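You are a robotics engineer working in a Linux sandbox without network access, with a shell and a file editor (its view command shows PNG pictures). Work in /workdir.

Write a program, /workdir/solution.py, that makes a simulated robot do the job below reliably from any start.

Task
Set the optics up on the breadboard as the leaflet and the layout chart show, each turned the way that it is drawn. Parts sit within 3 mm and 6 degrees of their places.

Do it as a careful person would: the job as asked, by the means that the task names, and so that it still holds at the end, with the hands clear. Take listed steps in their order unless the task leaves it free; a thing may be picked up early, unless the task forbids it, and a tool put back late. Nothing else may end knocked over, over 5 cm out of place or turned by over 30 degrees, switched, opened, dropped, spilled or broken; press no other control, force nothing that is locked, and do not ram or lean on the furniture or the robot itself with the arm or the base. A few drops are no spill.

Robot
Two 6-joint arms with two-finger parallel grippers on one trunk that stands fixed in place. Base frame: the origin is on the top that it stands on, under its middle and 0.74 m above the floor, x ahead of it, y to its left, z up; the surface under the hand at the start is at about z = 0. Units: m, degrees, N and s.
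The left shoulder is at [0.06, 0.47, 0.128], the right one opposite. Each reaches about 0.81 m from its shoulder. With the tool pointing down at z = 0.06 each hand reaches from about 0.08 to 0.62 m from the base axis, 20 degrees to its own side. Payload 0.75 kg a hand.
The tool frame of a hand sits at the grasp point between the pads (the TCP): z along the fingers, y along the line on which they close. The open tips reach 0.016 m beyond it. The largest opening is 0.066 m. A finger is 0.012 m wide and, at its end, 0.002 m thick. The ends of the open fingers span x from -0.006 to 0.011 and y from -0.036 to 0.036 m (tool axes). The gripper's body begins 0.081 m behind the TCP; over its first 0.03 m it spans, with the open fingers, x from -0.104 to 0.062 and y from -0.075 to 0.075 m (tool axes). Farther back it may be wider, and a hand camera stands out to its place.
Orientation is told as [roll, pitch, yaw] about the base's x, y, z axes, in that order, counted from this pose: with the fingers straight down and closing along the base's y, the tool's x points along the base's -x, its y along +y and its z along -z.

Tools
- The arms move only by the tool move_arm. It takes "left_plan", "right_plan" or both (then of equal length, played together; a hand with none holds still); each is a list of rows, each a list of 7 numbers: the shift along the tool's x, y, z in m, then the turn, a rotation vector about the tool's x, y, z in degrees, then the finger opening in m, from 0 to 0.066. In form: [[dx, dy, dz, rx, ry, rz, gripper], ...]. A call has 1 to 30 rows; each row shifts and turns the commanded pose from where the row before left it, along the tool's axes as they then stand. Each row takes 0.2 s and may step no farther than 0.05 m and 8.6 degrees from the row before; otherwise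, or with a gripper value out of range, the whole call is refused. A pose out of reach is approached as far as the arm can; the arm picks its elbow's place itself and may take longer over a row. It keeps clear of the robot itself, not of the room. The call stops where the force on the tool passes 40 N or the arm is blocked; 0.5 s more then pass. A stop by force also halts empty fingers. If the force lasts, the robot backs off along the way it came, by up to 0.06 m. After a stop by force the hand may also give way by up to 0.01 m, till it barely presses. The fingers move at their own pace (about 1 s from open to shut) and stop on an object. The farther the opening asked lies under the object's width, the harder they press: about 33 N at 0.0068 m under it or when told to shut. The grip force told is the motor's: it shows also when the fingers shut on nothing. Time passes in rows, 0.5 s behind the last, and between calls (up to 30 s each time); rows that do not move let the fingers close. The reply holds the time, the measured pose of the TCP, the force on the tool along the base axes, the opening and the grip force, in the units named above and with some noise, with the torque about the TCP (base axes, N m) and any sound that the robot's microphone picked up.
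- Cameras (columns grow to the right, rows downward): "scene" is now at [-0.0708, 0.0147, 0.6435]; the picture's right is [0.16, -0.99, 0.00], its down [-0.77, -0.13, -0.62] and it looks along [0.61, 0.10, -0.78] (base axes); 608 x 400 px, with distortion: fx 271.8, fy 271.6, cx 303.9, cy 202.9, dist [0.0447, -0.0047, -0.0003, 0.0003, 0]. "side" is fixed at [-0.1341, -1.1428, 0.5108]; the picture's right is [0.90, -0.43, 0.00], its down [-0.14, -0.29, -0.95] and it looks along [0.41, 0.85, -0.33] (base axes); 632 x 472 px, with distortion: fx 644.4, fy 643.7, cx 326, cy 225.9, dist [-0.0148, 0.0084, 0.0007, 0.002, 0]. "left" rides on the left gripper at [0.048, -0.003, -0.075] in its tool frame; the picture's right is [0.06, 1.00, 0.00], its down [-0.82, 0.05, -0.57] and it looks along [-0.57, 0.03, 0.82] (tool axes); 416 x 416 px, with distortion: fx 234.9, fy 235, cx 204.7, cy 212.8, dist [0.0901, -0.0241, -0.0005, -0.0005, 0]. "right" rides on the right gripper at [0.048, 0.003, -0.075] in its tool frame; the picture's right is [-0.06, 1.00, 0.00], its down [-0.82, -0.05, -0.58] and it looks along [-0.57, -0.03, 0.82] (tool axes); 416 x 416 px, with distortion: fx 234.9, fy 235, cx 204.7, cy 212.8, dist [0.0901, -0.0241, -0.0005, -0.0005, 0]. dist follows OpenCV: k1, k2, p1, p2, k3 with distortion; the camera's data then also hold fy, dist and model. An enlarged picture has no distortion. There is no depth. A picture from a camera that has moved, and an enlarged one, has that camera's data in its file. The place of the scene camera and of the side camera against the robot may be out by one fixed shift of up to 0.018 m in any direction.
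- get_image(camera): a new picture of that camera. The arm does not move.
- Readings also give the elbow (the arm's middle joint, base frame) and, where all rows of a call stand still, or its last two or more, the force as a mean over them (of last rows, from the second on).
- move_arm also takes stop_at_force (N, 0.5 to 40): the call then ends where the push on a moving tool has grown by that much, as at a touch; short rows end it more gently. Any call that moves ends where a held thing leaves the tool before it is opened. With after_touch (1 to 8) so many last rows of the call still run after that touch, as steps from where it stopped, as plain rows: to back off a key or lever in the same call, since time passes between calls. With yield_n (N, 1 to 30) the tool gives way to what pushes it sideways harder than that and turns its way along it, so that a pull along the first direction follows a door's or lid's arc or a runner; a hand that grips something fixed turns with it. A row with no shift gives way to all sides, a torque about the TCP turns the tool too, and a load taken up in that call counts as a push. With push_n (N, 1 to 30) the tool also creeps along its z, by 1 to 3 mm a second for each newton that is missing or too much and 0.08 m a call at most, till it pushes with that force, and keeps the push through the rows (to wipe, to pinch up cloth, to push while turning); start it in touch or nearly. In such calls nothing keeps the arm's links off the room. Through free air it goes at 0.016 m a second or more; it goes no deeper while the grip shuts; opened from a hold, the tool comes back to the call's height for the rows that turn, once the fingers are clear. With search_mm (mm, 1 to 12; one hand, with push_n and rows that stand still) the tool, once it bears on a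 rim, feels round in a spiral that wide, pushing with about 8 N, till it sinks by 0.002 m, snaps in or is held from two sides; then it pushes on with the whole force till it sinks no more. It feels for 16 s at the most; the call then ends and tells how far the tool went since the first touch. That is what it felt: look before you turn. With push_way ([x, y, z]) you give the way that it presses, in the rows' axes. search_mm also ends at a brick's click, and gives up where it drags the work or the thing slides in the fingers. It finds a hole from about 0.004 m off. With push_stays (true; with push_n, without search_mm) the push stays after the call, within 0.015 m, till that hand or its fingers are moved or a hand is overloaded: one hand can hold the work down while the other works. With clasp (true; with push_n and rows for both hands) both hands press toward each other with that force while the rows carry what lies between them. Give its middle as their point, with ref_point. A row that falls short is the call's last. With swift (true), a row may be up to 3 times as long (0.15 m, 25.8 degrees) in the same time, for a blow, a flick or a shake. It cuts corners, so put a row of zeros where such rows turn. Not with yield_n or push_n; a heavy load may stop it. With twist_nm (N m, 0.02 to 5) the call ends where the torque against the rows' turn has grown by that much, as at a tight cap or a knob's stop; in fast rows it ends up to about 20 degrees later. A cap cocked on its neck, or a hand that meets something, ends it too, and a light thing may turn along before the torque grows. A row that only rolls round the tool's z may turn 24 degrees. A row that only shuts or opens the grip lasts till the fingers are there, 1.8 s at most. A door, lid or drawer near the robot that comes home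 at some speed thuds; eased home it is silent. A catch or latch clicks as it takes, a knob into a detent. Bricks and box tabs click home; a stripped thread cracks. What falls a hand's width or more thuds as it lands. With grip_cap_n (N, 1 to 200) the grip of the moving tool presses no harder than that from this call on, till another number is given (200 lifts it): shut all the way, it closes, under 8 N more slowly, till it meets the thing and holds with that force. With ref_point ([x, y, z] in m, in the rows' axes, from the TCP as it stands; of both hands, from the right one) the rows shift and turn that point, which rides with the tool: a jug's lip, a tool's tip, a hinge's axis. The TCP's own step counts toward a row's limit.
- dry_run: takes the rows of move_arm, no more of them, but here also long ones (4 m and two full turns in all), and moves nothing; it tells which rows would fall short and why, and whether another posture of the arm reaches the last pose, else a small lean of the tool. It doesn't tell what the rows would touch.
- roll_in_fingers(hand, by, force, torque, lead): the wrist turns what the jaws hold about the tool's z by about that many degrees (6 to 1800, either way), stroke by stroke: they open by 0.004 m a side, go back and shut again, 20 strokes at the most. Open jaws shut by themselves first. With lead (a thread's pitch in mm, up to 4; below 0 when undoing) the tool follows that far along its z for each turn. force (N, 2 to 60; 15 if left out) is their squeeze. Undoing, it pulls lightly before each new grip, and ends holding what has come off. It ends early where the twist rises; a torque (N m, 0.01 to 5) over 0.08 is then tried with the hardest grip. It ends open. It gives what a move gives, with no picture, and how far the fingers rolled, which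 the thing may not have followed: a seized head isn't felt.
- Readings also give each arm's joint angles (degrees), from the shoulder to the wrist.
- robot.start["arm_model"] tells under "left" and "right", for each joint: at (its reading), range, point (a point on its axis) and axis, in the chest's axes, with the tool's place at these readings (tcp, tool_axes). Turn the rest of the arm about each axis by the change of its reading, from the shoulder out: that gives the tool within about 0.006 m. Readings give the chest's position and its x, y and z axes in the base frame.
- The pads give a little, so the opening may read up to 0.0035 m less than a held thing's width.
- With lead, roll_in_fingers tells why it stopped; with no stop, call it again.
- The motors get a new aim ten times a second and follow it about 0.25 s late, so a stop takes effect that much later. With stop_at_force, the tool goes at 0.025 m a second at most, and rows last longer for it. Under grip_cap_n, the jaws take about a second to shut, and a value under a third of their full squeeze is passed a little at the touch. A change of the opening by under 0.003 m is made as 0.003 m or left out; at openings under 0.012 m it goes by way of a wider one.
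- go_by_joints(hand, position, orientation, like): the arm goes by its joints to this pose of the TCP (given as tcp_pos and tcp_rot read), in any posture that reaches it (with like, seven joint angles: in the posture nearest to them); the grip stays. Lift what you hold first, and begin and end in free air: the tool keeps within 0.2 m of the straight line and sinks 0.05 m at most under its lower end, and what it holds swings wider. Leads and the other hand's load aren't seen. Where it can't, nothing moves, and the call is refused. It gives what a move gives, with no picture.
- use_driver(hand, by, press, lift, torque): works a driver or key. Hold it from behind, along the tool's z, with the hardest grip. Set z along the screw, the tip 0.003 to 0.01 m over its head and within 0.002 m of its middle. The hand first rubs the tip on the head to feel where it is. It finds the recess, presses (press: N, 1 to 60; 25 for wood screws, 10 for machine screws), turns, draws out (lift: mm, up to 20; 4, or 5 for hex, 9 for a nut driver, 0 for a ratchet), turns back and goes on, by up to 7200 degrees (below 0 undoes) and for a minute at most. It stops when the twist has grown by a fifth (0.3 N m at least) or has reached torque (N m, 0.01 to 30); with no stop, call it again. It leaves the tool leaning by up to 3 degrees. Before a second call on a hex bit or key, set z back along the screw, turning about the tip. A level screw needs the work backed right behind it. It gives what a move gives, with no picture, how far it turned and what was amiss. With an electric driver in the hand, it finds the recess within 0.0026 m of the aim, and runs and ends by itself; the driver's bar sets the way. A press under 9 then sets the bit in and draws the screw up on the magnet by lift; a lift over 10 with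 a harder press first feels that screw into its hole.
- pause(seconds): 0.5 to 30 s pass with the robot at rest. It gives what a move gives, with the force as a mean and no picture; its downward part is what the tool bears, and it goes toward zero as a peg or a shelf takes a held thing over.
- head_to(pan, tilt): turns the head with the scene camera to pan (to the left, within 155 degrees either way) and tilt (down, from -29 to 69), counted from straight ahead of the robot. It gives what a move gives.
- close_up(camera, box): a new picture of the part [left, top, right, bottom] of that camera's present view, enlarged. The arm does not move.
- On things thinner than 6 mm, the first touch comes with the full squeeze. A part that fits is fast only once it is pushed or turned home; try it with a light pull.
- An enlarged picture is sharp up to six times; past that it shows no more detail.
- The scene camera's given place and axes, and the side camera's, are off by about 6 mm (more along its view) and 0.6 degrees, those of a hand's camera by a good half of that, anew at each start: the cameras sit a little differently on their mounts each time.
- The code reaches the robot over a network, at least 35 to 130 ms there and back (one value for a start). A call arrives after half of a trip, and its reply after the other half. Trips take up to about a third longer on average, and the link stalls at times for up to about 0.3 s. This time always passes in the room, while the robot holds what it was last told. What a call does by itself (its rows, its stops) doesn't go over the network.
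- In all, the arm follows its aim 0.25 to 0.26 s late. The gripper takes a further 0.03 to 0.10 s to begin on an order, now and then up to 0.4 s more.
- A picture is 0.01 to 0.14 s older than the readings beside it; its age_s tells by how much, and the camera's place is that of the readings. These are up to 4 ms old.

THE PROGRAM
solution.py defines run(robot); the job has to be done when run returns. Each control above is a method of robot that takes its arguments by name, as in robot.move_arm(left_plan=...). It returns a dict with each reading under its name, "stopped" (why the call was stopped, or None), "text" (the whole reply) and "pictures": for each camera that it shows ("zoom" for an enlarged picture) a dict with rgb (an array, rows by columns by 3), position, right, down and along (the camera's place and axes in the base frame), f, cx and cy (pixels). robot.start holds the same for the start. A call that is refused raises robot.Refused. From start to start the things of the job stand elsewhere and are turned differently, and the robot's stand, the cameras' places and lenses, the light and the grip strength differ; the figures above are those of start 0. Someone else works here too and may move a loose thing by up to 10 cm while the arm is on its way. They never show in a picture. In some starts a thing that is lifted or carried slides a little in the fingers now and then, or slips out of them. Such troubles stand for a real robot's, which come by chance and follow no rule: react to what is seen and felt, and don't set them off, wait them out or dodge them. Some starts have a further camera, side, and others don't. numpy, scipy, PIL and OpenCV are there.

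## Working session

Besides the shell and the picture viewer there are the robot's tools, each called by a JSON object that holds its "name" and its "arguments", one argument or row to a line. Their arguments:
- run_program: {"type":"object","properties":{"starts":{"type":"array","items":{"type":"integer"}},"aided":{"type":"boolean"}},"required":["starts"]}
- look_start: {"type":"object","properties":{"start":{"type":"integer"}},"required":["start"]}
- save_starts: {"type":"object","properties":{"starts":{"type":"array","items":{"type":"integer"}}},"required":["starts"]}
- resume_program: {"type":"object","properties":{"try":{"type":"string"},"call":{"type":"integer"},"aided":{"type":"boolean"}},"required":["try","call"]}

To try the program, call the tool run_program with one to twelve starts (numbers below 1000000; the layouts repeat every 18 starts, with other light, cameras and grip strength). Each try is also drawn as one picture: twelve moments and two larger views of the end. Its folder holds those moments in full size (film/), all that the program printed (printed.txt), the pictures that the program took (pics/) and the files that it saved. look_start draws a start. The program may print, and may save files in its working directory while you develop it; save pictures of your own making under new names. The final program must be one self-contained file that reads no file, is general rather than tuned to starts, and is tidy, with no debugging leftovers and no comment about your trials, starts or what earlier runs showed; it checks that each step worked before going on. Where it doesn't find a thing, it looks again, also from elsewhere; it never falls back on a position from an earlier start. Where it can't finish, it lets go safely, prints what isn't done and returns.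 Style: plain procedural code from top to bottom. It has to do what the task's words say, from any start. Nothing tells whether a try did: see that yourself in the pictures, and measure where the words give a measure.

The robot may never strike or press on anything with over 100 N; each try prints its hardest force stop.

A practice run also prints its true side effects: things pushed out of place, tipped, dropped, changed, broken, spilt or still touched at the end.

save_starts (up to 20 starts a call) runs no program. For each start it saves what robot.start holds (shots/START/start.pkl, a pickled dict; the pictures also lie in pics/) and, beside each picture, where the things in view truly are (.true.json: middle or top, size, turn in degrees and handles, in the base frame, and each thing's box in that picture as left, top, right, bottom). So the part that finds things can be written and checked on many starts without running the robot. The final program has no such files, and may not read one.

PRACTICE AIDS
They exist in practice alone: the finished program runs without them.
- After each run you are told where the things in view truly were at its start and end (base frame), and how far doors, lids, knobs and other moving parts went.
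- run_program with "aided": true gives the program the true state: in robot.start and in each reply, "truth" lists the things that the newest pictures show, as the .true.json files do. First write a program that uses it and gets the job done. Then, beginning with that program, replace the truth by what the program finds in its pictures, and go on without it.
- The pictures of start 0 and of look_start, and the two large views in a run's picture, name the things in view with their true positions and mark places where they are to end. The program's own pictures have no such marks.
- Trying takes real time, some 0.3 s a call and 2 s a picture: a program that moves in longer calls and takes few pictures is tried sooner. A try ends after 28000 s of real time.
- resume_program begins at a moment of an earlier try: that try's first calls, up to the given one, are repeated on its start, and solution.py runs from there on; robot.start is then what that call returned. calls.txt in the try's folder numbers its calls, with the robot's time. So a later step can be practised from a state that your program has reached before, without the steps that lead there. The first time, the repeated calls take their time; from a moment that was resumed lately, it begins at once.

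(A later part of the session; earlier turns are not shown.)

```bash
cd /workdir; sed -n 1480,1970p solution.py
```

```text
    """Scores a resting part in views that may disagree slightly; one that has tipped over needs more proof."""
    reaches, prior = (3, 2, 1.5) * (len(views) > 1), near(thing['T'], 0.001, 1, 1)
    verdicts = [judge(rig, fit(thing, [view], others, reaches, prior), view, others) for view in views]
    score, share = np.mean([(verdict['score'], verdict['share']) for verdict in verdicts], axis=0)
    usual = thing['kind'] == 'mirror' or upright(thing['T'])
    return dict(thing, share=share, score=score if usual else score - 0.15 * abs(score) - 10)


def refine(rig, thing, view, others, reach=0.004):
    """Fits a resting part in one view, and scores it."""
    T = righted(thing['kind'], thing['T'])
    reaches = np.geomspace(max(2, reach * pixels_per_metre(view, middle_of(thing))), 1.5, 6)
    prior = near(T, 0.005, 0.5, 10, 0.002) if upright(T) else near(T, 0.006, 8, 10, 0.004)
    return judge_resting(rig, fit(dict(thing, T=T), [view], others, reaches, prior), [view], others)


def polish(rig, thing, view, others, rounds=12):
    """Fits again from the part turned about and from nearby poses, since parallel edges can mislead a fit."""
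    random, centre = np.random.default_rng(0), shift(*thing['model']['centre'])
    sizes = (0.0015, 0.0015, 0, 0, 0, 0.07) if upright(thing['T']) else (0.0015, 0.0015, 0.0015, 0.06, 0.06, 0.1)
    steps = [turn('z', 180)] * (thing['kind'] in POSTED and thing['kind'] not in TWO_FACED)
    for step in steps + [centre @ nudge(random.normal(0, sizes)) @ inverse(centre) for _ in range(rounds)]:
        other = refine(rig, dict(thing, T=thing['T'] @ step), view, others, 0.002)
        thing = max(thing, other, key=lambda candidate: candidate['score'])
    return thing


def orient(rig, thing, views, others):
    """Turns a part's marks, or its post, the way that the views show. Marks that are missed may be underneath."""
    if thing['kind'] in FOUR_SIDED or (thing['kind'] in POSTED and upright(thing['T'])):
        return thing
    rolled = [dict(thing, T=T) for T in thing['T'] @ rolls_of(thing['kind'])]
    if thing['kind'] in POSTED:
        rolled[1:] = [fit(other, views, others, (6, 4, 3, 2, 1.5, 1.5), near(other['T'], 0.004, 6, 6))
                      for other in rolled[1:]]
    scores = [sum(judge(rig, other, view, others)['score'] for view in views) - 4 * other['T'][2, 2]
              for other in rolled]
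    return judge_resting(rig, rolled[np.argmax(scores) if max(scores) > scores[0] + 20 else 0], views, others)


@lru_cache(None)
def likely_poses(kind, thorough):
    """The ways in which a part may lie about: at rest on a flat top or, if thorough, also leaning on something."""
    ways, others = resting_ways(kind), directions(90)
    if kind in POSTED:
        ways, others = ways[ways[:, 2] > -0.5], others[np.abs(others[:, 2] + 0.1) < 0.8]
    elif kind in FOUR_SIDED:
        ways = ways[(ways[:, 2] > 0.9) | (ways[:, 0] > 0.9)]
    poses = rested(kind, np.r_[ways, others] if thorough else ways, np.arange(0, 360, 12))
    return poses[best_distinct(kind, -np.arange(len(poses), dtype=float), poses, len(poses), 0.003)]


@lru_cache(None)
def vivid_paints(kind):
    paints = list(model_of(kind)['skin']['paint'])
    return [paint for paint in PAINTS if PAINTS[paint][1] < 90 and paints.count(paint) > 60]


def promising(chart, kind, point):
    """Whether there are enough unexplained edges, and enough of the part's colour, near the point."""
    u, v = project(chart, point).astype(int)
    maps = chart['maps'][:, max(0, v - 30):v + 30, max(0, u - 30):u + 30]
    coloured = all((maps[SLANTS + [*PAINTS].index(paint)] > 15).sum() > 25 for paint in vivid_paints(kind))
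    return coloured and (maps[:SLANTS] > 20).sum() > 60


def rocked(kind, T, degrees):
    """The pose turned a little every way about the part's middle; an upright part only turns about the vertical."""
    steps = spread(degrees, degrees)
    turns = lattice((0,), (0,), spread(degrees, degrees / 2)) if upright(T) else lattice(steps, steps, steps)
    middle = shift(*carry(T, model_of(kind)['centre']))
    return middle @ pose(Rotation.from_rotvec(turns, degrees=True).as_matrix()) @ inverse(middle) @ T


def known_things(rig, but=None):
    return [rig['fixtures'][0], *known_parts(rig, but)]


def fits_in(kind, poses, things):
    """Whether a part at each of the poses stays out of the things."""
    return clearances(carry(poses, model_of(kind)['middles']), 0, things)[:, :-1].min(1, initial=FAR) > -0.001


def convincing(thing):
    """Whether a fit is good enough to be taken for a part."""
    return thing['score'] + 300 * (thing['share'] - 0.3) > 90


def stands_free(thing, others):
    """Whether a fit keeps out of the table and the other things. The bench's model lacks the holders' bores."""
    others = [other for other in others if {other['kind'], thing['kind']} != {'shield', 'vapour cell'}]
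    room = clearances(carry(thing['T'], outline_of(thing['kind']))[None], 0, others)[0]
    return (room > [-0.0105 if other['kind'] == 'bench' else -0.0035 for other in others] + [-0.006]).all()


def by_score(things):
    return sorted(things, key=lambda thing: -thing['score'])


def shortlist(kind, scores, poses, count, apart):
    """The best poses that differ from one another, and the best pose at each of the other promising places."""
    chosen, middles = best_distinct(kind, scores, poses, count, apart), carry(poses, model_of(kind)['centre'])
    for i in np.argsort(-scores)[:(scores > 0).sum()]:
        if len(chosen) < count + 30 and length(middles[chosen] - middles[i]).min() > 0.03:
            chosen.append(i)
    return poses[chosen]


def rough_poses(rig, chart, kind, spots, reach, thorough):
    """Poses in which the part's outline and paint match the evidence, on the table and the plates or on a tray."""
    trays = np.array(TRAYS)[:, :3] * MM
    places = np.r_[np.c_[spots, plate_height(spots)], trays[cdist(trays[:, :2], spots).min(1) < reach + 0.025]]
    leads, count = [], 120 if kind == 'mirror' else 30
    for place in places:
        if promising(chart, kind, place + (0, 0, 0.025)):
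            poses = shift(*place) @ likely_poses(kind, thorough or kind == 'mirror')
            scores, poses = scan(chart, kind, poses, round(reach / 0.002))
            scores[~fits_in(kind, poses, surroundings(rig)[1:])] = -np.inf
            leads += [(scores[i], poses[i]) for i in best_distinct(kind, scores, poses, max(4, 30 // len(places)))]
    if not leads:
        return []
    scans = [scan(chart, kind, rocked(kind, grounded(kind, T, eye_of(chart)), 7), 3)
             for T in shortlist(kind, *map(np.array, zip(*leads)), count, 0.004)]
    leads = [(scores.max(), poses[scores.argmax()]) for scores, poses in scans]
    return shortlist(kind, *map(np.array, zip(*leads)), count // 3, 0.008)


def search(rig, view, kinds, spots, reach, thorough=False):
    """The best fits of each kind of part within reach of the spots, in a view; parts that are known are left out."""
    known, eye = known_things(rig), eye_of(view)
    shadows = np.r_[spots, eye[:2] + (spots - eye[:2]) * eye[2] / (eye[2] - 0.1)]
    chart = evidence(rig, from_above([view], shadows.min(0) - 0.11, shadows.max(0) + 0.11, 1000), known)
    found = []
    for kind in kinds:
        seats = [goal['T'] for goal in open_goals(rig)
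                 if goal['kind'] == kind and length(spots - goal['T'][:2, 3]).min() < reach + 0.015]
        fits = by_score(refine(rig, body(kind, T), view, known)
                        for T in [*seats, *rough_poses(rig, chart, kind, spots, reach, thorough)])
        found += [orient(rig, polish(rig, thing, view, known), [view], known)
                  for thing in fits[:8 if kind == 'mirror' else 3]]
    return by_score(found)


def table_spots(rig):
    """Points 64 mm apart all over the free part of the table."""
    spots = lattice(spread(TABLE[0], 0.064), spread(TABLE[1], 0.064), (0.02,))
    return spots[clearances(spots[:, None], 0, rig['fixtures'][1:])[:, :-1].min(1) > -0.012, :2]


def find_easels(rig, view):
    """Adds the two stands with the leaflet and the chart, which show as bright sheets, to the fixtures."""
    lens, base = rig['lens'], rig['fixtures'][1]['T']
    bright = cv2.GaussianBlur(np.log(lens['rgb'].min(2) + 10.0), (0, 0), 1)
    along = np.linspace(0.05, 0.95, 12)
    rim = np.r_[np.c_[0 * along, 2 * along - 1], np.c_[0 * along, 2 * along - 1],
                np.c_[along, 0 * along + 1], np.c_[along, 0 * along - 1]]
    inward = np.repeat([(0.03, 0), (0.03, 0), (0, -0.035), (0, 0.035)], len(along), axis=0)
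    inner, outer = [(rim + side * inward) @ [(0.16, 0, 0.265), (0, 0.21, 0)] for side in (1, -1)]
    x, y, facing = lattice(np.arange(0.38, 0.68, 0.006), spread(0.48, 0.008), spread(16, 2)).T
    guesses, scores = base @ shift(x, y) @ turn('z', facing), []
    for some in np.array_split(guesses, 20):
        a, b = [sample(bright, project(lens, carry(some, points))) for points in (inner, outer)]
        scores.append((a - b).clip(-0.3, 0.3).sum(1) + 0.3 * a.sum(1))
    scores = np.concatenate(scores)
    for _ in range(2):
        best = scores.argmax()
        scores[np.abs(y - y[best]) < 0.36] = -np.inf
        prior = near(guesses[best], 0.01, 0.05, 3, 0.0002)
        rig['fixtures'].append(fit(body('easel', guesses[best]), [view], rig['fixtures'][:1], (12, 8, 4, 2), prior))


# ------------------------------------------------------------------------------- keeping track of the parts

def lost_kinds(rig):
    return [*dict.fromkeys(part['kind'] for part in rig['parts'] if part['T'] is None)]


def weigh(rig, thing, views):
    """Fits a part to several views at once, and scores it."""
    known = known_things(rig)
    prior = near(thing['T'], 0.005, 0.7, 10, 0.003) if upright(thing['T']) else near(thing['T'], 0.006, 8, 10, 0.006)
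    thing = judge_resting(rig, fit(thing, views, known, np.geomspace(9, 1.5, 6), prior), views, known)
    return dict(thing, score=thing['score'] - 200 * (not stands_free(thing, known)))


def beyond_doubt(fits, views):
    """Whether the best fit is good, and clearly better than every different one."""
    best = fits[0]
    rivals = [thing['score'] for thing in fits if length(middle_of(thing) - middle_of(best)) < 0.03
              and (thing['kind'] != best['kind'] or mismatch(best['kind'], thing['T'], best['T']) > 0.012)]
    seen_enough = len(views) > 1 or (upright(best['T']) and best['kind'] != 'beam dump')
    clear = best['share'] > 0.55 or best['score'] > 140
    return seen_enough and clear and best['score'] > max([70, *np.multiply(rivals, 1.15)])


def examine(rig, lead):
    """Takes a close look, from up to three sides, at what seems to be a part. A part found there becomes known."""
    point, views, fits = middle_of(lead), [], [lead]
    while len(views) < 3:
        view = look_at(rig, point, views)
        if view is None and any(earlier['camera'] == 'scene' for earlier in views):
            break
        if view is None:
            park_both(rig)
            view = scene_view(rig, point, 0.075)
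        views.append(view)
        puzzled = len(views) > 1 and not convincing(fits[0])
        kinds = lost_kinds(rig) if puzzled else [fits[0]['kind']]
        fits = fits[:5] + search(rig, view, kinds, point[None, :2], 0.024, puzzled)[:6]
        fits = by_score(weigh(rig, thing, views) for thing in fits)
        fits[0] = orient(rig, fits[0], views, known_things(rig)) if fits[0]['score'] > 0 else fits[0]
        if beyond_doubt(fits, views) or (len(views) > 1 and fits[0]['share'] < 0.25):
            break
        if fits[0]['share'] > 0.3:
            point = middle_of(fits[0])
    if convincing(fits[0]):
        lost = [part for part in rig['parts'] if part['T'] is None and part['kind'] == fits[0]['kind']]
        regain(lost[0], fits[0]['T'])


def follow_leads(rig, leads, least):
    """Examines the best leads for each kind of part that is still missing."""
    tried = []
    for lead in leads:
        kind, point = lead['kind'], middle_of(lead)
        same = [middle_of(other) for other in tried if other['kind'] == kind]
        fresh = all(length(point - other) > 0.025 for other in same + [*map(middle_of, known_parts(rig))])
        if kind in lost_kinds(rig) and fresh and lead['score'] > least and len(same) < (5 if kind == 'mirror' else 2):
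            tried.append(lead)
            examine(rig, lead)


def table_map(rig):
    """The whole table as the scene camera shows it with the arms out of the way."""
    park_both(rig)
    return from_above(table_views(rig), -TABLE - (0.04, 0.15), TABLE + (0.09, 0.15), 1600)


def survey(rig, view):
    """Finds the parts whose places are not known: in the map of the table, and then by looking round with the hands."""
    spots = table_spots(rig)
    vivid = [kind for kind in lost_kinds(rig) if vivid_paints(kind)]
    follow_leads(rig, search(rig, view, vivid, spots, 0.032), 15)
    follow_leads(rig, search(rig, view, lost_kinds(rig), spots, 0.032), 25)
    places = lattice((0.1, -0.1, -0.3, 0.3), (-0.1, 0.1, -0.32, 0.32, -0.54, 0.54))
    lasts = np.reshape([part['last'][:2, 3] for part in rig['parts'] if part['T'] is None and 'last' in part], (-1, 2))
    for place in places[np.argsort(cdist(places, lasts).min(1, initial=9), kind='stable')]:
        nearby = spots[length(spots - place) < 0.17]
        wide = look_at(rig, np.r_[place, 0.06], radius=1.0) if lost_kinds(rig) and len(nearby) > 8 else None
        if wide is not None:
            follow_leads(rig, search(rig, wide, lost_kinds(rig), nearby, 0.032), 30)
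    if lost_kinds(rig):
        follow_leads(rig, search(rig, view, lost_kinds(rig), spots, 0.032, True), 15)
    rig['unfound'] = lost_kinds(rig)


def most_central(views, part):
    return min(views, key=lambda view: length(project(view, middle_of(part)) - np.array(view['rgb'].shape[1::-1]) / 2))


def appearance(rig, part, view):
    """The colours of points on a part as the scene camera shows them; those out of sight are not numbers."""
    skin = part['model']['skin']
    ray = unit(carry(inverse(part['T']), eye_of(view)) - part['model']['centre'])
    points = carry(part['T'], skin['at'] + MM * ray)[skin['normal'] @ ray > 0.2]
    colours = np.sqrt(sample(cv2.blur(view['rgb'], (3, 3)), project(view, points)[None])[0] / rig['white']['scene'])
    colours[~in_sight(view, points, [part, *known_things(rig, part)])] = np.nan
    return colours


def looks_changed(rig, part, view):
    before, part['mark'] = part['mark'], appearance(rig, part, view)
    change = [] if before is None else length(part['mark'] - before)
    return np.isfinite(change).sum() > 15 and np.nanmean(change) > 0.1


def looks_askew(rig, part, view):
    """Whether a part that was put in its place clearly shows outside it."""
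    others = known_things(rig, part)
    seen = refine(rig, part, view, others)
    gain = seen['score'] - judge_resting(rig, part, [view], others)['score']
    return gain > 20 and not installed(seen)


def review(rig):
    """Checks that every part looks as it did before, and finds again those that don't."""
    park_both(rig)
    wide = [scene_view(rig, np.array([0, y, 0.03]), 0.3) for y in (-0.38, 0, 0.38)]
    close = [scene_view(rig, np.array([0, y, 0.07]), 0.135) for y in (-0.09, 0.09)]
    doubtful = [part for part in known_parts(rig) if looks_changed(rig, part, most_central(wide, part))
                or (installed(part) and looks_askew(rig, part, most_central(close, part)))]
    for part in doubtful:
        lose(part, part['T'])
        examine(rig, body(part['kind'], part['last'], score=0))
    if doubtful and lost_kinds(rig):
        raise Mishap(f'the {lost_kinds(rig)[0]} is not where it was')


# ------------------------------------------------------------------------------------------------- planning

STAND_BACK, LIFT = 0.055, 0.035


def head_pinches(kind):
    X, Y, Z = np.eye(3)
    slanted = [(degrees, spin('x', np.radians(degrees)) @ Y) for degrees in (0, 22, -22, 45, -45)]
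    if kind in RINGS:
        return [((x, 0, 62), line, 37.1, abs(x) / 12 + abs(degrees) / 90)
                for x in (0, 3, -3) for degrees, line in slanted] + [((0, y, 62), X, 11.8, 2) for y in (-15, 15)]
    if kind == 'beam dump':
        return [((-1, 0, 62), line, 30.8, abs(degrees) / 90) for degrees, line in slanted] + [
            ((0.5, 0, 62), X, 32.7, 0.7)]
    if kind == 'fibre collimator':
        return [((0, 0, z), Y, 34, 0) for z in (62, 68)] + [((0, y, 74), X, 12, 0.8) for y in (-12, 12)]
    if kind == 'photodiode':
        return [((x, 0, z), Y, 30, (x != -2) / 5) for x in (-2, -6, 2) for z in (62, 70)] + [
            ((-2, y, 77), X, 20, 0.6) for y in (-9, 0, 9)]
    return [((-10, 0, z), Y, 38, abs(z - 66) / 30) for z in (56, 64, 72)] + [
        pinch for side in (1, -1) for pinch in (((-6.35, -side * 14, 62 + side * 13), X, 16.5, 0.7),
                                                ((-11.5, side * 12, 62 + side * 12), X, 27.5, 1.2),
                                                ((-10, side * 14, 62), Z, 40, 0.5))]


def pinches(kind):
    """Where a part may be pinched: the middle between the pads, the line of closing, the width, and a cost."""
    if kind in POSTED:
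        lines = spin('z', np.radians(np.arange(0, 180, 15)))[..., 0]
        return (head_pinches(kind) + [((0, 0, 34), line, 12.4, 1) for line in lines[::2]]
                + [((0, 0, 11), line, 12.4, 3) for line in lines])
    if kind == 'vapour cell':
        lines = spin('x', np.radians(np.arange(0, 180, 30)))[..., 1]
        return [((x, 0, 14), line, 24.9, abs(x) / 15 + abs(line[1] * line[2])) for x in (0, 18, -18) for line in lines]
    size = {'isolator': (46, 26, 26), 'splitter cube': (30, 30, 30), 'filter': (16, 36, 36),
            'shield': (82.8, 40.6, 32.6)}[kind]
    costs, axes = {'isolator': (1, 0, 0), 'filter': (0.6, 0, 0)}.get(kind, (0, 0, 0)), np.eye(3)
    return [((0, 0, size[2] / 2) + share * size[j] * axes[j], axes[i], size[i], costs[i] + (j == 0) / 9 + extra)
            for share, extra in ((0.22, 0), (-0.22, 0), (0.4, 1.5), (-0.4, 1.5))
            for i in range(3) for j in range(3) if j != i and size[i] < 55]


@lru_cache(None)
def grasps_of(kind):
    """Poses of the tool in a part's frame, each with the width between the pads and a cost."""
    around, flip, depth = lattice(np.arange(0, 360, 15), (0, 180), (3, 7)).T
    ways = turn('x', 90) @ turn('y', around) @ turn('z', flip) @ shift(z=depth * MM) @ shift(*-FINGERTIP)
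    middle, line, width, cost = [np.array(column, float) for column in zip(*pinches(kind))]
    tools = stack((shift(*middle.T * MM) @ heading(line))[:, None] @ ways)
    widths, costs = np.repeat(width * MM, len(ways)), np.add.outer(cost, (depth < 5) * 0.15).ravel()
    part = [body(kind, np.eye(4))]
    shut = clearances(hand_points(tools, widths), BALLS[:, 3], part)[:, 0] > -0.0012
    coming = np.min([clearances(hand_points(tools @ shift(z=-back), widths + 0.008), BALLS[:, 3], part)[:, 0]
                     for back in (0, 0.008, 0.016, 0.024, 0.035)], axis=0) > 0.002
    tools, widths, costs = tools[shut & coming], widths[shut & coming], costs[shut & coming]
    if kind in POSTED:
        foot = circle('z', (0, 0, 4), 14, 8) * MM
        costs += [0.6 * shadowed(model_of(kind), foot, eye).all() for eye in carry(tools, HAND_CAMERA)]
    return tools, widths, costs


def seat_depth(kind, T):
    """How deep a part at T sits in a holder or a tray, or over the cell."""
    seats = [seat_pose(kind, x, y, 0) for x, y, *_ in HOLDERS] if kind in POSTED else [
        goal['T'] for goal in GOALS if goal['kind'] == kind]
    if T[2, 2] < 0.98 or length(np.array(seats)[:, :3, 3] - T[:3, 3]).min() > 0.009:
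        return 0.0
    return MM * (COLLAR if kind in POSTED else 28 if kind == 'shield' else 5)


def way_out(kind, T, things):
    """Shifts that take a part off its place: straight up, or first sideways from under something."""
    depth = seat_depth(kind, T)
    if depth or (kind in POSTED and upright(T)):
        return np.array([[0, 0, (depth + LIFT) / 2], [0, 0, depth + LIFT]])
    reach, angle, rise = lattice((0.008, 0.016, 0.026, 0.04), np.radians(np.arange(0, 360, 20)), (0.003, 0.012)).T
    first = np.r_[[[0, 0, 0.012]], np.c_[reach * np.cos(angle), reach * np.sin(angle), rise]]
    last = first * (1, 1, 0) + (0, 0, LIFT + 0.025)
    shares = np.linspace(0.2, 1, 5)[:, None, None]
    shifts = np.r_[shares * first, first + shares * (last - first)]
    points = carry(T, outline_of(kind)) + shifts.reshape(-1, 1, 3)
    room = clearances(points, 0, things).min(1).reshape(len(shifts), -1)
    bases = [thing['T'][:2, 3] for thing in things if thing['kind'] == 'arm base']
    from_base = cdist((carry(T, model_of(kind)['centre']) + last)[:, :2], bases).min(1).clip(None, 0.19)
    best = ((0.002 - room).clip(0).sum(0) + 0.15 * length(first[:, :2]) - 0.14 * from_base).argmin()
    return np.array([first[best], last[best]])


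def hand_room(tools, opening, things):
    """For each pose of the tool: the gap that the hand leaves to each thing as it comes along its fingers."""
    return np.min([clearances(hand_points(tools @ shift(z=-back), opening), BALLS[:, 3], things) - 0.06 * back
                   for back in (0, 0.01, 0.025, STAND_BACK)], axis=0)


def lifting_room(tools, widths, way, things):
    """The same as it shuts on a part and takes it this way out."""
    lifted = [clearances(hand_points(shift(*step) @ tools, widths), BALLS[:, 3], things) - 0.06 * length(step)
              for step in (0 * way[0], way[0] / 2, way[0], way.mean(0), way[1])]
    return np.min([*lifted, clearances(hand_points(tools, widths, FINGER_EDGES), 0, things)], axis=0)


def holder_rests(rig, part, goal):
    """Poses in the free holders, other than those that wait for a part of this kind in a later step."""
    taken = [other['T'][:2, 3] for other in known_parts(rig, part) if seat_depth(other['kind'], other['T'])]
    taken += [other['T'][:2, 3] for other in GOALS if other['kind'] == part['kind'] and other is not goal]
    return np.concatenate([seat_pose(part['kind'], x, y, np.arange(0, 360, 20)) for x, y, *_ in HOLDERS
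                           if all(length(place - (x * MM, y * MM)) > 0.01 for place in taken)])


def flat_rests(rig, part, ways):
    """Poses with these ways up at the roomiest level spots across the table."""
    spots = lattice(spread(0.24, 0.01), spread(0.5, 0.01))
    compact = part['kind'] in ('isolator', 'splitter cube', 'filter')
    rim = np.r_[circle('z', 0, 0.045 if compact else 0.09, 8), [[0, 0, 0]]]
    level = plate_height(spots[:, None] + rim[:, :2])
    points = np.c_[spots, level.max(1) + 0.04][:, None] + rim
    room = clearances(points, 0, surroundings(rig, part))[:, :-1].min(1) * (np.ptp(level, axis=1) == 0)
    room -= 0.05 * np.abs(spots[:, 0] + 0.05)
    zones = np.digitize(spots[:, 1], (-0.25, -0.05, 0.05, 0.25)) * 2 + (spots[:, 0] > -0.14)
    best = [np.where(zones == zone, room, -1).argmax() for zone in np.unique(zones)]
    places = np.array([[*spots[i], level[i, 0]] for i in best if room[i] > 0.008]).reshape(-1, 3)
    return stack(shift(*places.T)[:, None] @ rested(part['kind'], ways, np.arange(0, 360, 30)))


def reach_costs(rig, poses, tools):
    """What it costs each arm to hold a part at each pose with each grasp, judged by tilt and by the joints' limits."""
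    steep = -poses[:, 2, :3] @ tools[:, :3, 2].T
    i, j = np.nonzero(steep > 0.48)
    costs = np.full((len(poses), len(HANDS), len(tools)), np.inf, 'f4')
    for side, arm in enumerate(rig['arms'].values()):
        q = joints_for(arm, poses[i] @ tools[j])
        spare = np.minimum(q - LOWEST, HIGHEST - q).min(1)
        tilt = 1.5 * (1 - steep[i, j]) + 6 * (0.7 - steep[i, j]).clip(0)
        costs[i, side, j] = np.where(spare > 0.03, (1 - spare / 0.3).clip(0) ** 2 + shakiness(q) + tilt, np.inf)
    return costs


def crowding(rig, part, T, tools, widths, costs):
    """Adds to the costs of one pose what its surroundings mean for each grasp; tells which part would have to go."""
    things, kind = surroundings(rig, part), part['kind']
    j = np.flatnonzero(np.isfinite(costs).any(0))
    way, at = way_out(kind, T, things), T @ tools[j]
    room = np.minimum(hand_room(at, widths[j] + 0.008, things), lifting_room(at, widths[j], way, things))
    if T is not part['T']:
        own = clearances(carry(shift(z=np.array([0, 0.02, 0.04, 0.06])) @ T, outline_of(kind)), 0, things).min(0)
        beneath = [thing['kind'] == 'bench' or (thing['kind'], kind) == ('vapour cell', 'shield') for thing in things]
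        room = np.minimum(room, np.where(beneath + [True], FAR, own))
    toll = np.array([np.inf if 'mark' not in thing else 30 if installed(thing) else 6 for thing in things] + [np.inf])
    care = np.array([0.012 if thing['kind'] in POSTED and upright(thing['T']) else 0.007 for thing in things] + [0.005])
    extra = np.where(room < 0.0012, toll, 2.5 * (1 - room / care).clip(0) ** 2).sum(1)
    for side, arm in enumerate(rig['arms'].values()):
        q = joints_for(arm, np.array([at, at @ shift(z=-STAND_BACK), shift(*way[1]) @ at]))
        guard = guard_room(q, widths[j] + 0.008).min(0)
        shunned = sum(2.5 * np.exp(-length(gap(tool, at) / np.repeat((0.02, 0.5), 3)) ** 2) for tool in arm['failures'])
        strain = 2 * (1 - guard / 0.02).clip(0) ** 2 + 1.5 * shakiness(q).max(0)
        costs[side, j] += np.where(reachable(q).all(0) & (guard > -0.012), extra + shunned + strain, np.inf)
    return {grasp: things[least] for grasp, least, gaps in zip(j, room.argmin(1), room)
            if gaps[least] < 0.0012 and least < len(things)}


def cheapest_chain(costs, tolls, ends, first):
    """The cheapest chain of (hold, pose) from the first holds to one of the ends, and its cost."""
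    to_go = np.where(ends, tolls, np.inf)
    for _ in range(4):
        holding = (costs + to_go[:, None]).min(0)
        to_go = np.where(ends, tolls, tolls + (costs + holding).min(1))
    chain, total = [], (first + holding).min()
    while np.isfinite(total) and not (chain and ends[chain[-1][1]]):
        hold = ((costs[chain[-1][1]] if chain else first) + holding).argmin()
        chain.append((hold, (costs[:, hold] + to_go).argmin()))
    return chain, total


def stations_of(chain):
    """Each (hold, pose) at which a chain picks the part up or sets it down."""
    return [(hold, i) for (hold, after), (_, before) in zip(chain, [(None, 0), *chain]) for i in (before, after)]


def may_pinch(rig, arm, tool, width):
    """Whether the robot would go through the poses of a pinch, with a margin toward the arm's base."""
    inward = unit((arm['base'][:3, 3] - tool[:3, 3]) * (1, 1, 0))
    tools = [tool @ shift(z=-STAND_BACK), shift(*0.003 * inward - (0, 0, 0.004)) @ tool, shift(z=LIFT) @ tool]
    return robot_agrees(rig, arm, np.array(tools), width + 0.008)


def plan(rig, part, goal, holder=None):
    """The next move that takes a part toward its goal or, without a goal, to a place out of the way.

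    A move names the arm, its grasp and where it sets the part down, and a part that has to go first, if any.
    The holder is the arm that has the part already, if one has.
    """
    kind, arms, (tools, widths, grasp_costs) = part['kind'], [*rig['arms'].values()], grasps_of(part['kind'])
    if holder:
```

```bash
cd /workdir; sed -n 1970,2460p solution.py
```

```text
    if holder:
        tools, widths = np.r_[[inverse(holder['grip'])], tools], np.r_[holder['width'], widths]
        grasp_costs = np.r_[0, grasp_costs]
    ways, jammed = resting_ways(kind), bool(holder) and holder['setbacks'] > 1
    targets = twins(kind, goal['T']) if goal else np.zeros((0, 4, 4))
    rests = holder_rests(rig, part, goal) if kind in POSTED else flat_rests(rig, part, ways[:1])
    others = flat_rests(rig, part, ways[(ways[:, 2] > -0.5 - (kind not in POSTED)) & ((ways[:, 2] < 1) | jammed)])
    poses = np.r_[[part['T']], targets, rests, others]
    group = np.repeat([0, 1, 2, 3], [1, len(targets), len(rests), len(others)])
    aside = (np.abs(poses[:, :2, 3]) > (0.18, 0.24)).any(1) & (cdist(poses[:, :2, 3], rig['busy']).min(1) > 0.16)
    ends, tolls = group == 1 if goal else aside & (group == 2), np.array([np.inf, 2, 2, 3])[group]
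    costs = np.full((len(poses), len(arms), len(tools)), np.inf, 'f4')
    flat, blockers = costs.reshape(len(poses), -1), {0: {}}
    if holder:
        costs[0, [*HANDS].index(holder['hand']), 0] = 0
    else:
        costs[0] = reach_costs(rig, poses[:1], tools)[0] + grasp_costs / 2
        blockers[0] = crowding(rig, part, part['T'], tools, widths, costs[0])
    for widest, enough in ((1, 4.5), (2, 9), (3, 0)):
        costs[group == widest] = reach_costs(rig, poses[group == widest], tools) + grasp_costs / 2
        costs[group == widest, :, 0] += 12 * (jammed and widest <= 1 + (kind in POSTED))
        while True:
            chain, total = cheapest_chain(flat, tolls, ends, flat[0])
            stations = [(*divmod(hold, len(tools)), i) for hold, i in stations_of(chain)][bool(holder):]
            unchecked = {i for _, _, i in stations} - set(blockers)
            for i in unchecked:
                blockers[i] = crowding(rig, part, poses[i], tools, widths, costs[i])
            refused = [(i, side, j) for side, j, i in stations
                       if not unchecked and not may_pinch(rig, arms[side], poses[i] @ tools[j], widths[j])]
            for entry in refused:
                costs[entry] = np.inf
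            if not unchecked and not refused:
                break
        if total < enough:
            break
    if not chain:
        return dict(cost=np.inf, part=part, blocker=None)
    side, j = divmod(chain[0][0], len(tools))
    blocker = next((blockers[i][k] for _, k, i in stations if k in blockers[i]), None)
    return dict(cost=total, part=part, goal=goal, arm=arms[side], grasp=tools[j], width=widths[j],
                T=poses[chain[0][1]], blocker=blocker, moves=len(chain))


def pick_cost(rig, part):
    """What the easiest grasp of a part costs where it lies."""
    tools, widths, grasp_costs = grasps_of(part['kind'])
    costs = reach_costs(rig, part['T'][None], tools)[0] + grasp_costs / 2
    crowding(rig, part, part['T'], tools, widths, costs)
    return costs.min()


def next_move(rig, goal):
    """The best move toward the goal or, if another part is in the way or would get shut in, a move for that one."""
    parts = [part for part in known_parts(rig) if part['kind'] == goal['kind'] and not installed(part)]
    if not parts:
        raise Mishap(f"no {goal['kind']} is in sight")
    move = min((plan(rig, part, goal) for part in parts), key=lambda move: move['cost'])
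    rig['busy'] = [goal['T'][:2, 3], middle_of(move['part'])[:2]]
    later = dict(rig, parts=[*rig['parts'], body(goal['kind'], goal['T'], mark=None)])
    for part in known_parts(rig, move['part']):
        close = length(middle_of(part) - goal['T'][:3, 3]) < 0.13 and not installed(part)
        if close and not move['blocker'] and pick_cost(later, part) > pick_cost(rig, part) + 1.5:
            move['blocker'] = part
    for _ in range(3):
        if move['blocker']:
            rig['busy'].append(middle_of(move['blocker'])[:2])
            move = plan(rig, move['blocker'], None)
    return move


def push_ways(rig, part):
    """Level shifts for which a part has room and that leave it easier to pinch or more in the open, the best first."""
    reach, angle = lattice((0.02, 0.035, 0.055), np.radians(np.arange(0, 360, 20))).T
    shifts, things = np.c_[reach * np.cos(angle), reach * np.sin(angle), 0 * reach], surroundings(rig, part)
    points = carry(shift(z=0.002) @ part['T'], outline_of(part['kind']))
    room = np.min([clearances(points + share * shifts[:, None], 0, things).min(1) for share in (0.25, 0.5, 0.75, 1)], 0)
    free = room > min(0, clearances(points[None], 0, things).min()) - 0.003
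    on_table = (np.abs(middle_of(part) + shifts)[:, :2] < TABLE - 0.04).all(1)
    shifts = np.r_[[[0, 0, 0]], shifts[free & on_table]]
    rest = dict(rig, parts=known_parts(rig, part))
    costs = [min(30, pick_cost(rest, dict(part, T=shift(*step) @ part['T']))) for step in shifts]
    headroom = clearances((middle_of(part) + shifts + (0, 0, 0.05))[:, None], 0, things)[:, :-1].min(1)
    costs = costs + 30 * length(shifts) - 100 * headroom
    return shifts[np.argsort(costs)[:(costs < costs[0]).sum()]]


def tools_behind(part, way):
    """Poses of the shut fingers, at all slants, just behind a part that is to be pushed this way."""
    ways, backs = directions(80), np.arange(0.006, 0.056, 0.002)
    slants = stack(heading(-ways[ways[:, 2] > 0.55])[:, None] @ turn('z', np.arange(0, 360, 30))) @ shift(*-FINGERTIP)
    targets = np.outer((0.036, 0.058), (0, 0, 1)) if part['kind'] in POSTED else part['model']['centre'][None]
    found = []
    for target in carry(part['T'], targets) - (0, 0, 0.002):
        left = slants
        for back in backs:
            tools = shift(*target - back * way) @ left
            coming = np.array([tools @ shift(z=-away) for away in (0, 0.012, 0.03, STAND_BACK)])
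            clear = clearances(hand_points(stack(coming), 0), BALLS[:, 3], [part])[:, 0].reshape(4, -1).min(0) > 0.003
            found.append(tools[clear])
            left = left[~clear]
            if len(left) < len(slants) / 2:
                break
    return np.concatenate(found)


def plan_push(rig, part):
    """An arm, a pose of its shut fingers behind the part, and a shift with which they push it to a better place."""
    for step in push_ways(rig, part):
        tools, step = tools_behind(part, unit(step)), step + 0.004 * unit(step)
        room = np.min([hand_room(shift(*share * step) @ tools, 0, surroundings(rig, part)).min(1)
                       for share in (0, 0.25, 0.5, 0.75, 1)], 0)
        for i in np.argsort(-room)[:(room > 0.002).sum()]:
            ends = np.array([tools[i], shift(*step) @ tools[i]])
            for arm in rig['arms'].values():
                stations = np.r_[ends[:1] @ shift(z=-STAND_BACK), ends, ends[1:] @ shift(z=-STAND_BACK)]
                q = joints_for(arm, stations)
                if reachable(q).all() and guard_room(q, 0).min() > -0.006 and robot_agrees(rig, arm, stations, 0):
                    return arm, tools[i], step
    lose(part, part['T'])
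    raise Mishap(f"there is no way to move the {part['kind']}")


# ------------------------------------------------------------------------------------- picking and placing

def look_again(rig, arm, part):
    """Finds a resting part in the picture of the hand that hovers near it, or gives it up as lost."""
    others = known_things(rig, part)
    view = hand_view(rig, arm, middle_of(part), 0.06)
    seen = refine(rig, part, view, others, 0.003)
    seen = orient(rig, polish(rig, seen, view, others, 12 if seen['share'] < 0.6 else 0), [view], others)
    spot = middle_of(part)[None, :2]
    lose(part, part['T'])
    if seen['share'] < 0.45:
        fits = search(rig, view, [part['kind']], spot, 0.03, True)
        seen = by_score([seen, *[thing for thing in fits if stands_free(thing, others)]])[0]
    if not convincing(seen):
        raise Mishap(f"the {part['kind']} is not where it was")
    regain(part, seen['T'])
    return view


def held_pose(arm):
    return tool_now(arm) @ arm['grip']


def fit_held(rig, arm, views, slide, doubt):
    """Fits the held part, beginning with this slide from its last grip; doubt is in millimetres and degrees."""
    grip = shift(*FINGERTIP) @ nudge(np.array(slide, float)) @ shift(*-FINGERTIP) @ arm['grip']
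    from_tips = np.kron(np.eye(2), grip[:3, :3])
    from_tips[:3, 3:] = np.cross(np.eye(3), FINGERTIP - grip[:3, 3]).T @ grip[:3, :3]
    stiffness = from_tips.T @ np.diag(4 / (doubt * np.r_[[MM] * 3, np.radians([1] * 3)]) ** 2) @ from_tips
    T = views[0]['tool'] @ grip
    reaches = np.geomspace(0.002 * pixels_per_metre(views[0], carry(views[0]['tool'], FINGERTIP)), 1.7, 9)
    thing = fit(dict(arm['held'], T=T), views, [], reaches, (T, stiffness))
    verdicts = [judge(rig, thing, view, []) for view in views]
    moved = inverse(views[0]['tool']) @ thing['T'] @ inverse(arm['grip'])
    return dict(verdicts[0], score=sum(verdict['score'] for verdict in verdicts),
                slide=gap(shift(*FINGERTIP), moved @ shift(*FINGERTIP)))


def measure_grip(rig, arm, views):
    """Finds how the part sits between the fingers: as before, unless the pictures clearly show that it has slid.

    Tells whether they show it well enough.
    """
    check_held(rig, arm)
    loose, roll = np.array([3, 1, 3, 4, 8, 4]), arm['grip'][:3, 0]
    steady = fit_held(rig, arm, views, [0] * 6, np.full(6, 0.4))
    turns = lattice(spread(0.09, 0.09), spread(0.18, 0.09)) if len(views) > 1 else np.zeros((1, 2))
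    slid = by_score(fit_held(rig, arm, views, [0, 0, 0, *(a * roll + (0, b, 0))], loose) for a, b in turns)[0]
    if slid['share'] < 0.8 * arm['clearest']:
        slides = lattice(spread(0.008, 0.004), (0,), (-0.001, 0.004, 0.009), (0,), spread(0.36, 0.18), (0,))
        slid = by_score([slid, *[fit_held(rig, arm, views, slide, loose) for slide in slides]])[0]
        slid = by_score([slid, fit_held(rig, arm, views, slid['slide'], loose)])[0]
    seen = slid if slid['score'] > steady['score'] + 5 else steady
    if seen['share'] > 0.35:
        arm.update(grip=inverse(views[0]['tool']) @ seen['T'], clearest=max(seen['share'], 0.55))
    return seen['share'] > 0.35


def bench_drift(rig, view, point, hidden_by):
    """The small shift by which the bench near a point shows elsewhere than the arm's calibration expects."""
    about = np.eye(6)
    about[:3, 3:] = np.cross(np.eye(3), point).T
    stiffness = about.T @ np.diag(4 / np.r_[0.002, 0.002, 0.001, np.radians([0.2] * 3)] ** 2) @ about
    reaches = np.geomspace(0.003 * pixels_per_metre(view, point), 2, 6)
    bench = fit(body('bench', np.eye(4)), [view], hidden_by, reaches, (np.eye(4), stiffness))
    drift = carry(bench['T'], point) - point
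    return shift(*drift * (bench['share'] > 0.2))


def check_held(rig, arm):
    """Gives the held part up as lost if the fingers are empty or have only caught another piece of it where it fell."""
    part, low = arm['held'], arm_room(rig, arm, arm['q'][None])[1][0] < 0.05
    if arm['width'] < (arm['pinch'] - 0.004 if low else 0.004):
        lose(part, held_pose(arm))
        arm.update(held=None, opening=arm['pinch'])
        if low:
            let_go(rig, arm, part, arm['pinch'])
        raise Mishap(f"the {part['kind']} has slipped out of the fingers")


def guarded(arm, tool, opening, width):
    """The opening or, where the robot would hold the hand back from its body, one nearer to the part's width."""
    return min(opening, max(width + 0.008, opening + 2 * guard_room(joints_for(arm, tool), opening)))


def safe_opening(rig, arm, part, tool, width):
    """The opening that leaves the most room, to the part on the inside and to all else on the outside."""
    margins = np.array([0.011, 0.009, 0.007, 0.0055, 0.004, 0.003])
    openings = np.minimum(width + 2 * margins, WIDEST)
    room = hand_room(np.repeat([tool], len(margins), axis=0), openings, surroundings(rig, part))
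    return guarded(arm, tool, openings[np.exp(-np.c_[room + 0.0015, margins] / 0.002).sum(1).argmin()], width)


def let_go(rig, arm, part, width):
    """Eases the arm, opens the fingers and draws them back."""
    here = tool_now(arm)
    send(rig, arm, [aim_for(arm['q'], arm['q'])])
    arm['held'] = None
    set_fingers(rig, arm, safe_opening(rig, arm, part, here, width))
    glide(rig, arm, here @ shift(z=-STAND_BACK))


def widen(rig, arm):
    """Opens the fingers fully, to clear the camera's view, if there is room for that."""
    if clearances(hand_points(tool_now(arm)[None], WIDEST), BALLS[:, 3], surroundings(rig)).min() > 0.004:
        set_fingers(rig, arm, guarded(arm, tool_now(arm), WIDEST, arm['width']))


def approach(rig, arm, part, grasp, width):
    """Brings the open fingers round the part, with a look at it before each stretch. Returns the tool's target."""
    expected, hover = part['T'], part['T'] @ grasp @ shift(z=-STAND_BACK)
    if guarded(arm, hover, WIDEST, width) != arm['opening']:
        set_fingers(rig, arm, guarded(arm, hover, WIDEST, width))
    travel(rig, arm, joints_for(arm, hover), part['T'] @ grasp)
    for back, sideways, upward in ((0.03, 0.0025, 0.005), (0, 0.0013, 0.002)):
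        look_again(rig, arm, part)
        if mismatch(part['kind'], expected, part['T']) > 0.007:
            raise Mishap(f"the {part['kind']} has moved")
        target = part['T'] @ grasp @ shift(z=-back)
        if back:
            set_fingers(rig, arm, safe_opening(rig, arm, part, part['T'] @ grasp, width))
        arm['attempt'] = part['T'] @ grasp
        glide(rig, arm, target)
        settle(rig, arm, FINGERTIP, carry(target, FINGERTIP), sideways, upward)
    if length(carry(target, FINGERTIP) - carry(tool_now(arm), FINGERTIP)) > 0.0045:
        raise Mishap(f"the fingers did not get to the {part['kind']}")
    return target


def pick(rig, move):
    part, arm = move['part'], move['arm']
    park(rig, other_arm(rig, arm['hand']))
    target = approach(rig, arm, part, move['grasp'], move['width'])
    set_fingers(rig, arm, 0)
    if not -0.005 < arm['width'] - move['width'] < 0.003:
        let_go(rig, arm, part, max(arm['width'], move['width']))
        raise Mishap(f"the fingers missed the {part['kind']}")
    here = tool_now(arm)
    off_centre = carry(inverse(here), carry(target, FINGERTIP))[1]
    arm.update(held=part, grip=shift(y=-off_centre) @ inverse(here) @ part['T'], goal=move['goal'],
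               pinch=arm['width'], clearest=0.55, setbacks=0)
    for step in way_out(part['kind'], part['T'], surroundings(rig, part)):
        glide(rig, arm, shift(*step) @ here)
    measure_grip(rig, arm, [hand_view(rig, arm, carry(held_pose(arm), part['model']['centre']), 0.055)])
    arm['attempt'] = None


def sight_seat(rig, arm, T, depth):
    """Measures where exactly the seat is, from over it, and the grip, with the hand camera and the scene camera."""
    part, mouth = dict(arm['held'], T=held_pose(arm)), T[:3, 3] + (0, 0, depth)
    view = hand_view(rig, arm, (middle_of(part) + mouth) / 2, 0.07)
    drift = bench_drift(rig, view, mouth, [part, *known_parts(rig, arm['held'])]) if depth else np.eye(4)
    afar = scene_view(rig, middle_of(part), 0.06)
    screens = [*view['screens'], body('palm', view['tool']), *known_things(rig, arm['held'])]
    measure_grip(rig, arm, [view, dict(afar, T=drift @ afar['T'], screens=screens)])
    return drift @ T


def sink(rig, arm, mouth, beyond, slack):
    """Lowers the held part's foot by the shoulder, and steers it by the wrist, till it is so far below the mouth."""
    pushed = 0.0
    for _ in range(16):
        height = held_pose(arm)[2, 3] - mouth[2]
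        turns, aside, radius = fine_turns(arm, arm['grip'][:3, 3], mouth)
        strain = (arm['aim'] - aim_for(arm['q'], arm['q']))[1]
        if height < -beyond or pushed > 0.016 or strain > np.radians(1.8):
            break
        on_course = aside < slack + 0.2 * max(height, 0)
        step = max(0.0035, height - 0.003) * (on_course and pushed < 0.009)
        pushed += (height < 0.002) * max(step, 0.0015)
        trim(rig, arm, step / radius, 0.7 * turns[1:] * (aside > slack / 2))
    return height < -beyond


def sits_home(rig, arm, seat):
    """Whether the held part shows down in its seat, and has not given way between the fingers instead."""
    view = hand_view(rig, arm, carry(held_pose(arm), arm['held']['model']['centre']), 0.055)
    shown = measure_grip(rig, arm, [dict(view, screens=[*view['screens'], *known_things(rig, arm['held'])])])
    miss = gap(seat, held_pose(arm))
    return shown and length(miss[:3]) < 0.006 and length(miss[3:5]) < np.radians(8)


def seat_part(rig, arm, T, depth):
    """Takes the held part from over its seat into it. Tells whether it got there."""
    seat = sight_seat(rig, arm, T, depth)
    rim = 0.005 if arm['held']['kind'] == 'shield' and depth else depth
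    for height in sorted({depth + 0.009, rim + 0.009}, reverse=True):
        glide(rig, arm, shift(z=height) @ seat @ inverse(arm['grip']))
    if not depth:
        sink(rig, arm, seat[:3, 3], -0.0015, 0.004)
        return True
    seat = sight_seat(rig, arm, T, depth)
    if not sink(rig, arm, seat[:3, 3] + (0, 0, rim), 0.003, 0.001):
        return False
    if held_pose(arm)[2, 3] - seat[2, 3] > 0.004:
        glide(rig, arm, shift(z=-0.001) @ seat @ inverse(arm['grip']), 0.008)
    for _ in range(3):
        if held_pose(arm)[2, 3] - seat[2, 3] > 0.002:
            trim(rig, arm, np.radians(0.4), (0, 0))
    return held_pose(arm)[2, 3] - seat[2, 3] < 0.0035 and sits_home(rig, arm, seat)


def measure_seated(rig, arm, part, seat, view):
    """Measures a part against the bench, in the hand's view of it and in the scene camera's."""
    back, others = inverse(bench_drift(rig, view, middle_of(part), known_parts(rig))), known_things(rig, part)
    park(rig, arm)
    views = [dict(view, T=back @ view['T']), scene_view(rig, middle_of(part), 0.06)]
    seated, seen = [judge_resting(rig, fit(dict(part, T=T), views, others, (4, 3, 2, 2, 1.5), near(T, 0.003, 2, 3)),
                                  views, others) for T in (seat, back @ part['T'])]
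    part['T'] = (seen if seen['score'] > seated['score'] + 5 else seated)['T']


def place(rig, arm, T):
    part = arm['held']
    depth = seat_depth(part['kind'], T)
    tool = T @ inverse(arm['grip'])
    travel(rig, arm, joints_for(arm, shift(z=depth + LIFT) @ tool), tool)
    arm['attempt'] = tool
    for _ in range(3):
        if seat_part(rig, arm, T, depth):
            break
        glide(rig, arm, shift(z=depth + 0.025 + T[2, 3] - held_pose(arm)[2, 3]) @ tool_now(arm))
    else:
        raise Mishap(f"the {part['kind']} does not go in")
    part.update(T=T, mark=None)
    let_go(rig, arm, part, arm['width'] + 0.001)
    widen(rig, arm)
    view = look_again(rig, arm, part)
    arm['attempt'] = None
    if depth:
        measure_seated(rig, arm, part, T, view)


def leave_anywhere(rig, arm):
    """Sets the held part down just as it hangs, on a roomy spot of the table."""
    part, tool = arm['held'], tool_now(arm)
    spots = lattice(spread(0.24, 0.02), spread(0.54, 0.02))
    tools = shift(*(spots - tool[:2, 3]).T, -arm_room(rig, arm, arm['q'][None])[1][0]) @ tool
    over, down = [joints_for(arm, shift(z=height) @ tools) for height in (0.025, 0)]
    room = arm_room(rig, arm, over)[0] - 0.01 * length(spots)
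    best = np.where(reachable(over) & reachable(down), room, -1).argmax()
    travel(rig, arm, over[best])
    glide(rig, arm, tools[best])
    lose(part, held_pose(arm))
    let_go(rig, arm, part, arm['width'] + 0.001)


def put_back(rig, arm):
    """Leaves a part that does not come away where it was picked up."""
    part = arm['held']
    if arm['setbacks'] < 4:
        glide(rig, arm, part['T'] @ inverse(arm['grip']))
    arm['failures'].append(tool_now(arm))
    lose(part, part['T'])
    let_go(rig, arm, part, arm['width'] + 0.001)


def set_down(rig, arm):
    """Sets the part in the hand down at its goal, or on the way there, or anywhere if neither can be done."""
    check_held(rig, arm)
    if arm['setbacks'] > 1 and length(gap(arm['held']['T'], held_pose(arm))[:3]) < 0.028:
        return put_back(rig, arm)
    move = plan(rig, arm['held'], arm['goal'], arm)
    if move['cost'] == np.inf or arm['setbacks'] > 3:
        return leave_anywhere(rig, arm)
    return place(rig, arm, move['T'])


def push_clear(rig, part):
    """Pushes a part that cannot be pinched where it lies into the open, and finds it again."""
    arm, tool, step = plan_push(rig, part)
    park(rig, other_arm(rig, arm['hand']))
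    set_fingers(rig, arm, 0)
    travel(rig, arm, joints_for(arm, tool @ shift(z=-STAND_BACK)))
    lose(part, shift(*step) @ part['T'])
    for back in (0.02, 0):
        glide(rig, arm, tool @ shift(z=-back))
        settle(rig, arm, FINGERTIP, carry(tool @ shift(z=-back), FINGERTIP), 0.002, 0.003)
    glide(rig, arm, shift(*step) @ tool, 0.005)
    glide(rig, arm, shift(*step - 0.004 * unit(step)) @ tool)
    glide(rig, arm, tool_now(arm) @ shift(z=-STAND_BACK))
    park(rig, arm)
    examine(rig, body(part['kind'], part['last'], score=0))


# ------------------------------------------------------------------------------------------------- the job

def get_bearings(rig):
    """Finds the board and the fixtures, and learns where the hands truly are."""
    fold_arms(rig)
    find_board(rig)
    view = table_map(rig)
    rig['white']['scene'] = white_level([view])
    find_easels(rig, view)
    for hand, arm in rig['arms'].items():
        rig['white'][hand] = white_level(calibrate(rig, arm))
        park(rig, arm)
    error = np.mean([arm['base'][:2, 3] - arm['given base'][:2, 3] for arm in rig['arms'].values()], axis=0)
    for thing in rig['fixtures']:
        if thing['kind'] in ('mast', 'arm base'):
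            thing['T'] = shift(*error) @ thing['T']
    rig['parts'] = [body(goal['kind'], None, mark=None) for goal in GOALS]
    survey(rig, view)


def empty_hands(rig):
    for arm in rig['arms'].values():
        if arm['held']:
            arm['setbacks'] += 1
            note(rig, rig['robot'].pause(seconds=1))
            set_down(rig, arm)


def advance(rig, goal):
    """Takes stock of the table and makes one move toward the goal, if that is still open."""
    if not rig['parts']:
        get_bearings(rig)
    if any(kind not in rig['unfound'] or (goal and kind == goal['kind']) for kind in lost_kinds(rig)):
        survey(rig, table_map(rig))
    review(rig)
    if goal and goal is next_goal(rig):
        move = next_move(rig, goal)
        if move['cost'] == np.inf or move['blocker']:
            push_clear(rig, move['part'])
        else:
            pick(rig, move)
            set_down(rig, move['arm'])


def next_goal(rig):
    """The first open goal of the leaflet; within a step, one that gives trouble waits for the others."""
    return min(open_goals(rig), key=lambda goal: (goal['step'], rig['tries'][goal['name']] // 5), default=None)


def attempt(rig, action, *arguments):
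    """Carries out an action and tells whether it worked. A hand pose that went wrong is shunned from then on."""
    try:
        action(rig, *arguments)
        return True
    except (Mishap, rig['robot'].Refused, ValueError, IndexError, cv2.error) as trouble:
        print(f'Setback: {trouble}.')
        for arm in rig['arms'].values():
            if arm['attempt'] is not None:
                arm.update(failures=[*arm['failures'], arm['attempt']], attempt=None)
        return False


def withdraw(rig):
    """Sets aside whatever is still in a hand, and takes both hands clear."""
    for arm in rig['arms'].values():
        arm['goal'] = None
    empty_hands(rig)
    park_both(rig)


def run(robot):
    rig, checked = new_rig(robot), False
    while True:
        goal = next_goal(rig)
        name = goal['name'] if goal else 'last check'
        if (checked and not goal) or rig['tries'][name] >= 15:
            break
        rig['tries'][name] += 1
        checked = attempt(rig, empty_hands) and attempt(rig, advance, goal) and not goal
    any(attempt(rig, withdraw) for _ in range(6))
    left = [goal['name'] for goal in open_goals(rig)]
    print('Not done: ' + '; '.join(left) + '.' if left else 'All parts are set up as the chart shows.')
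```

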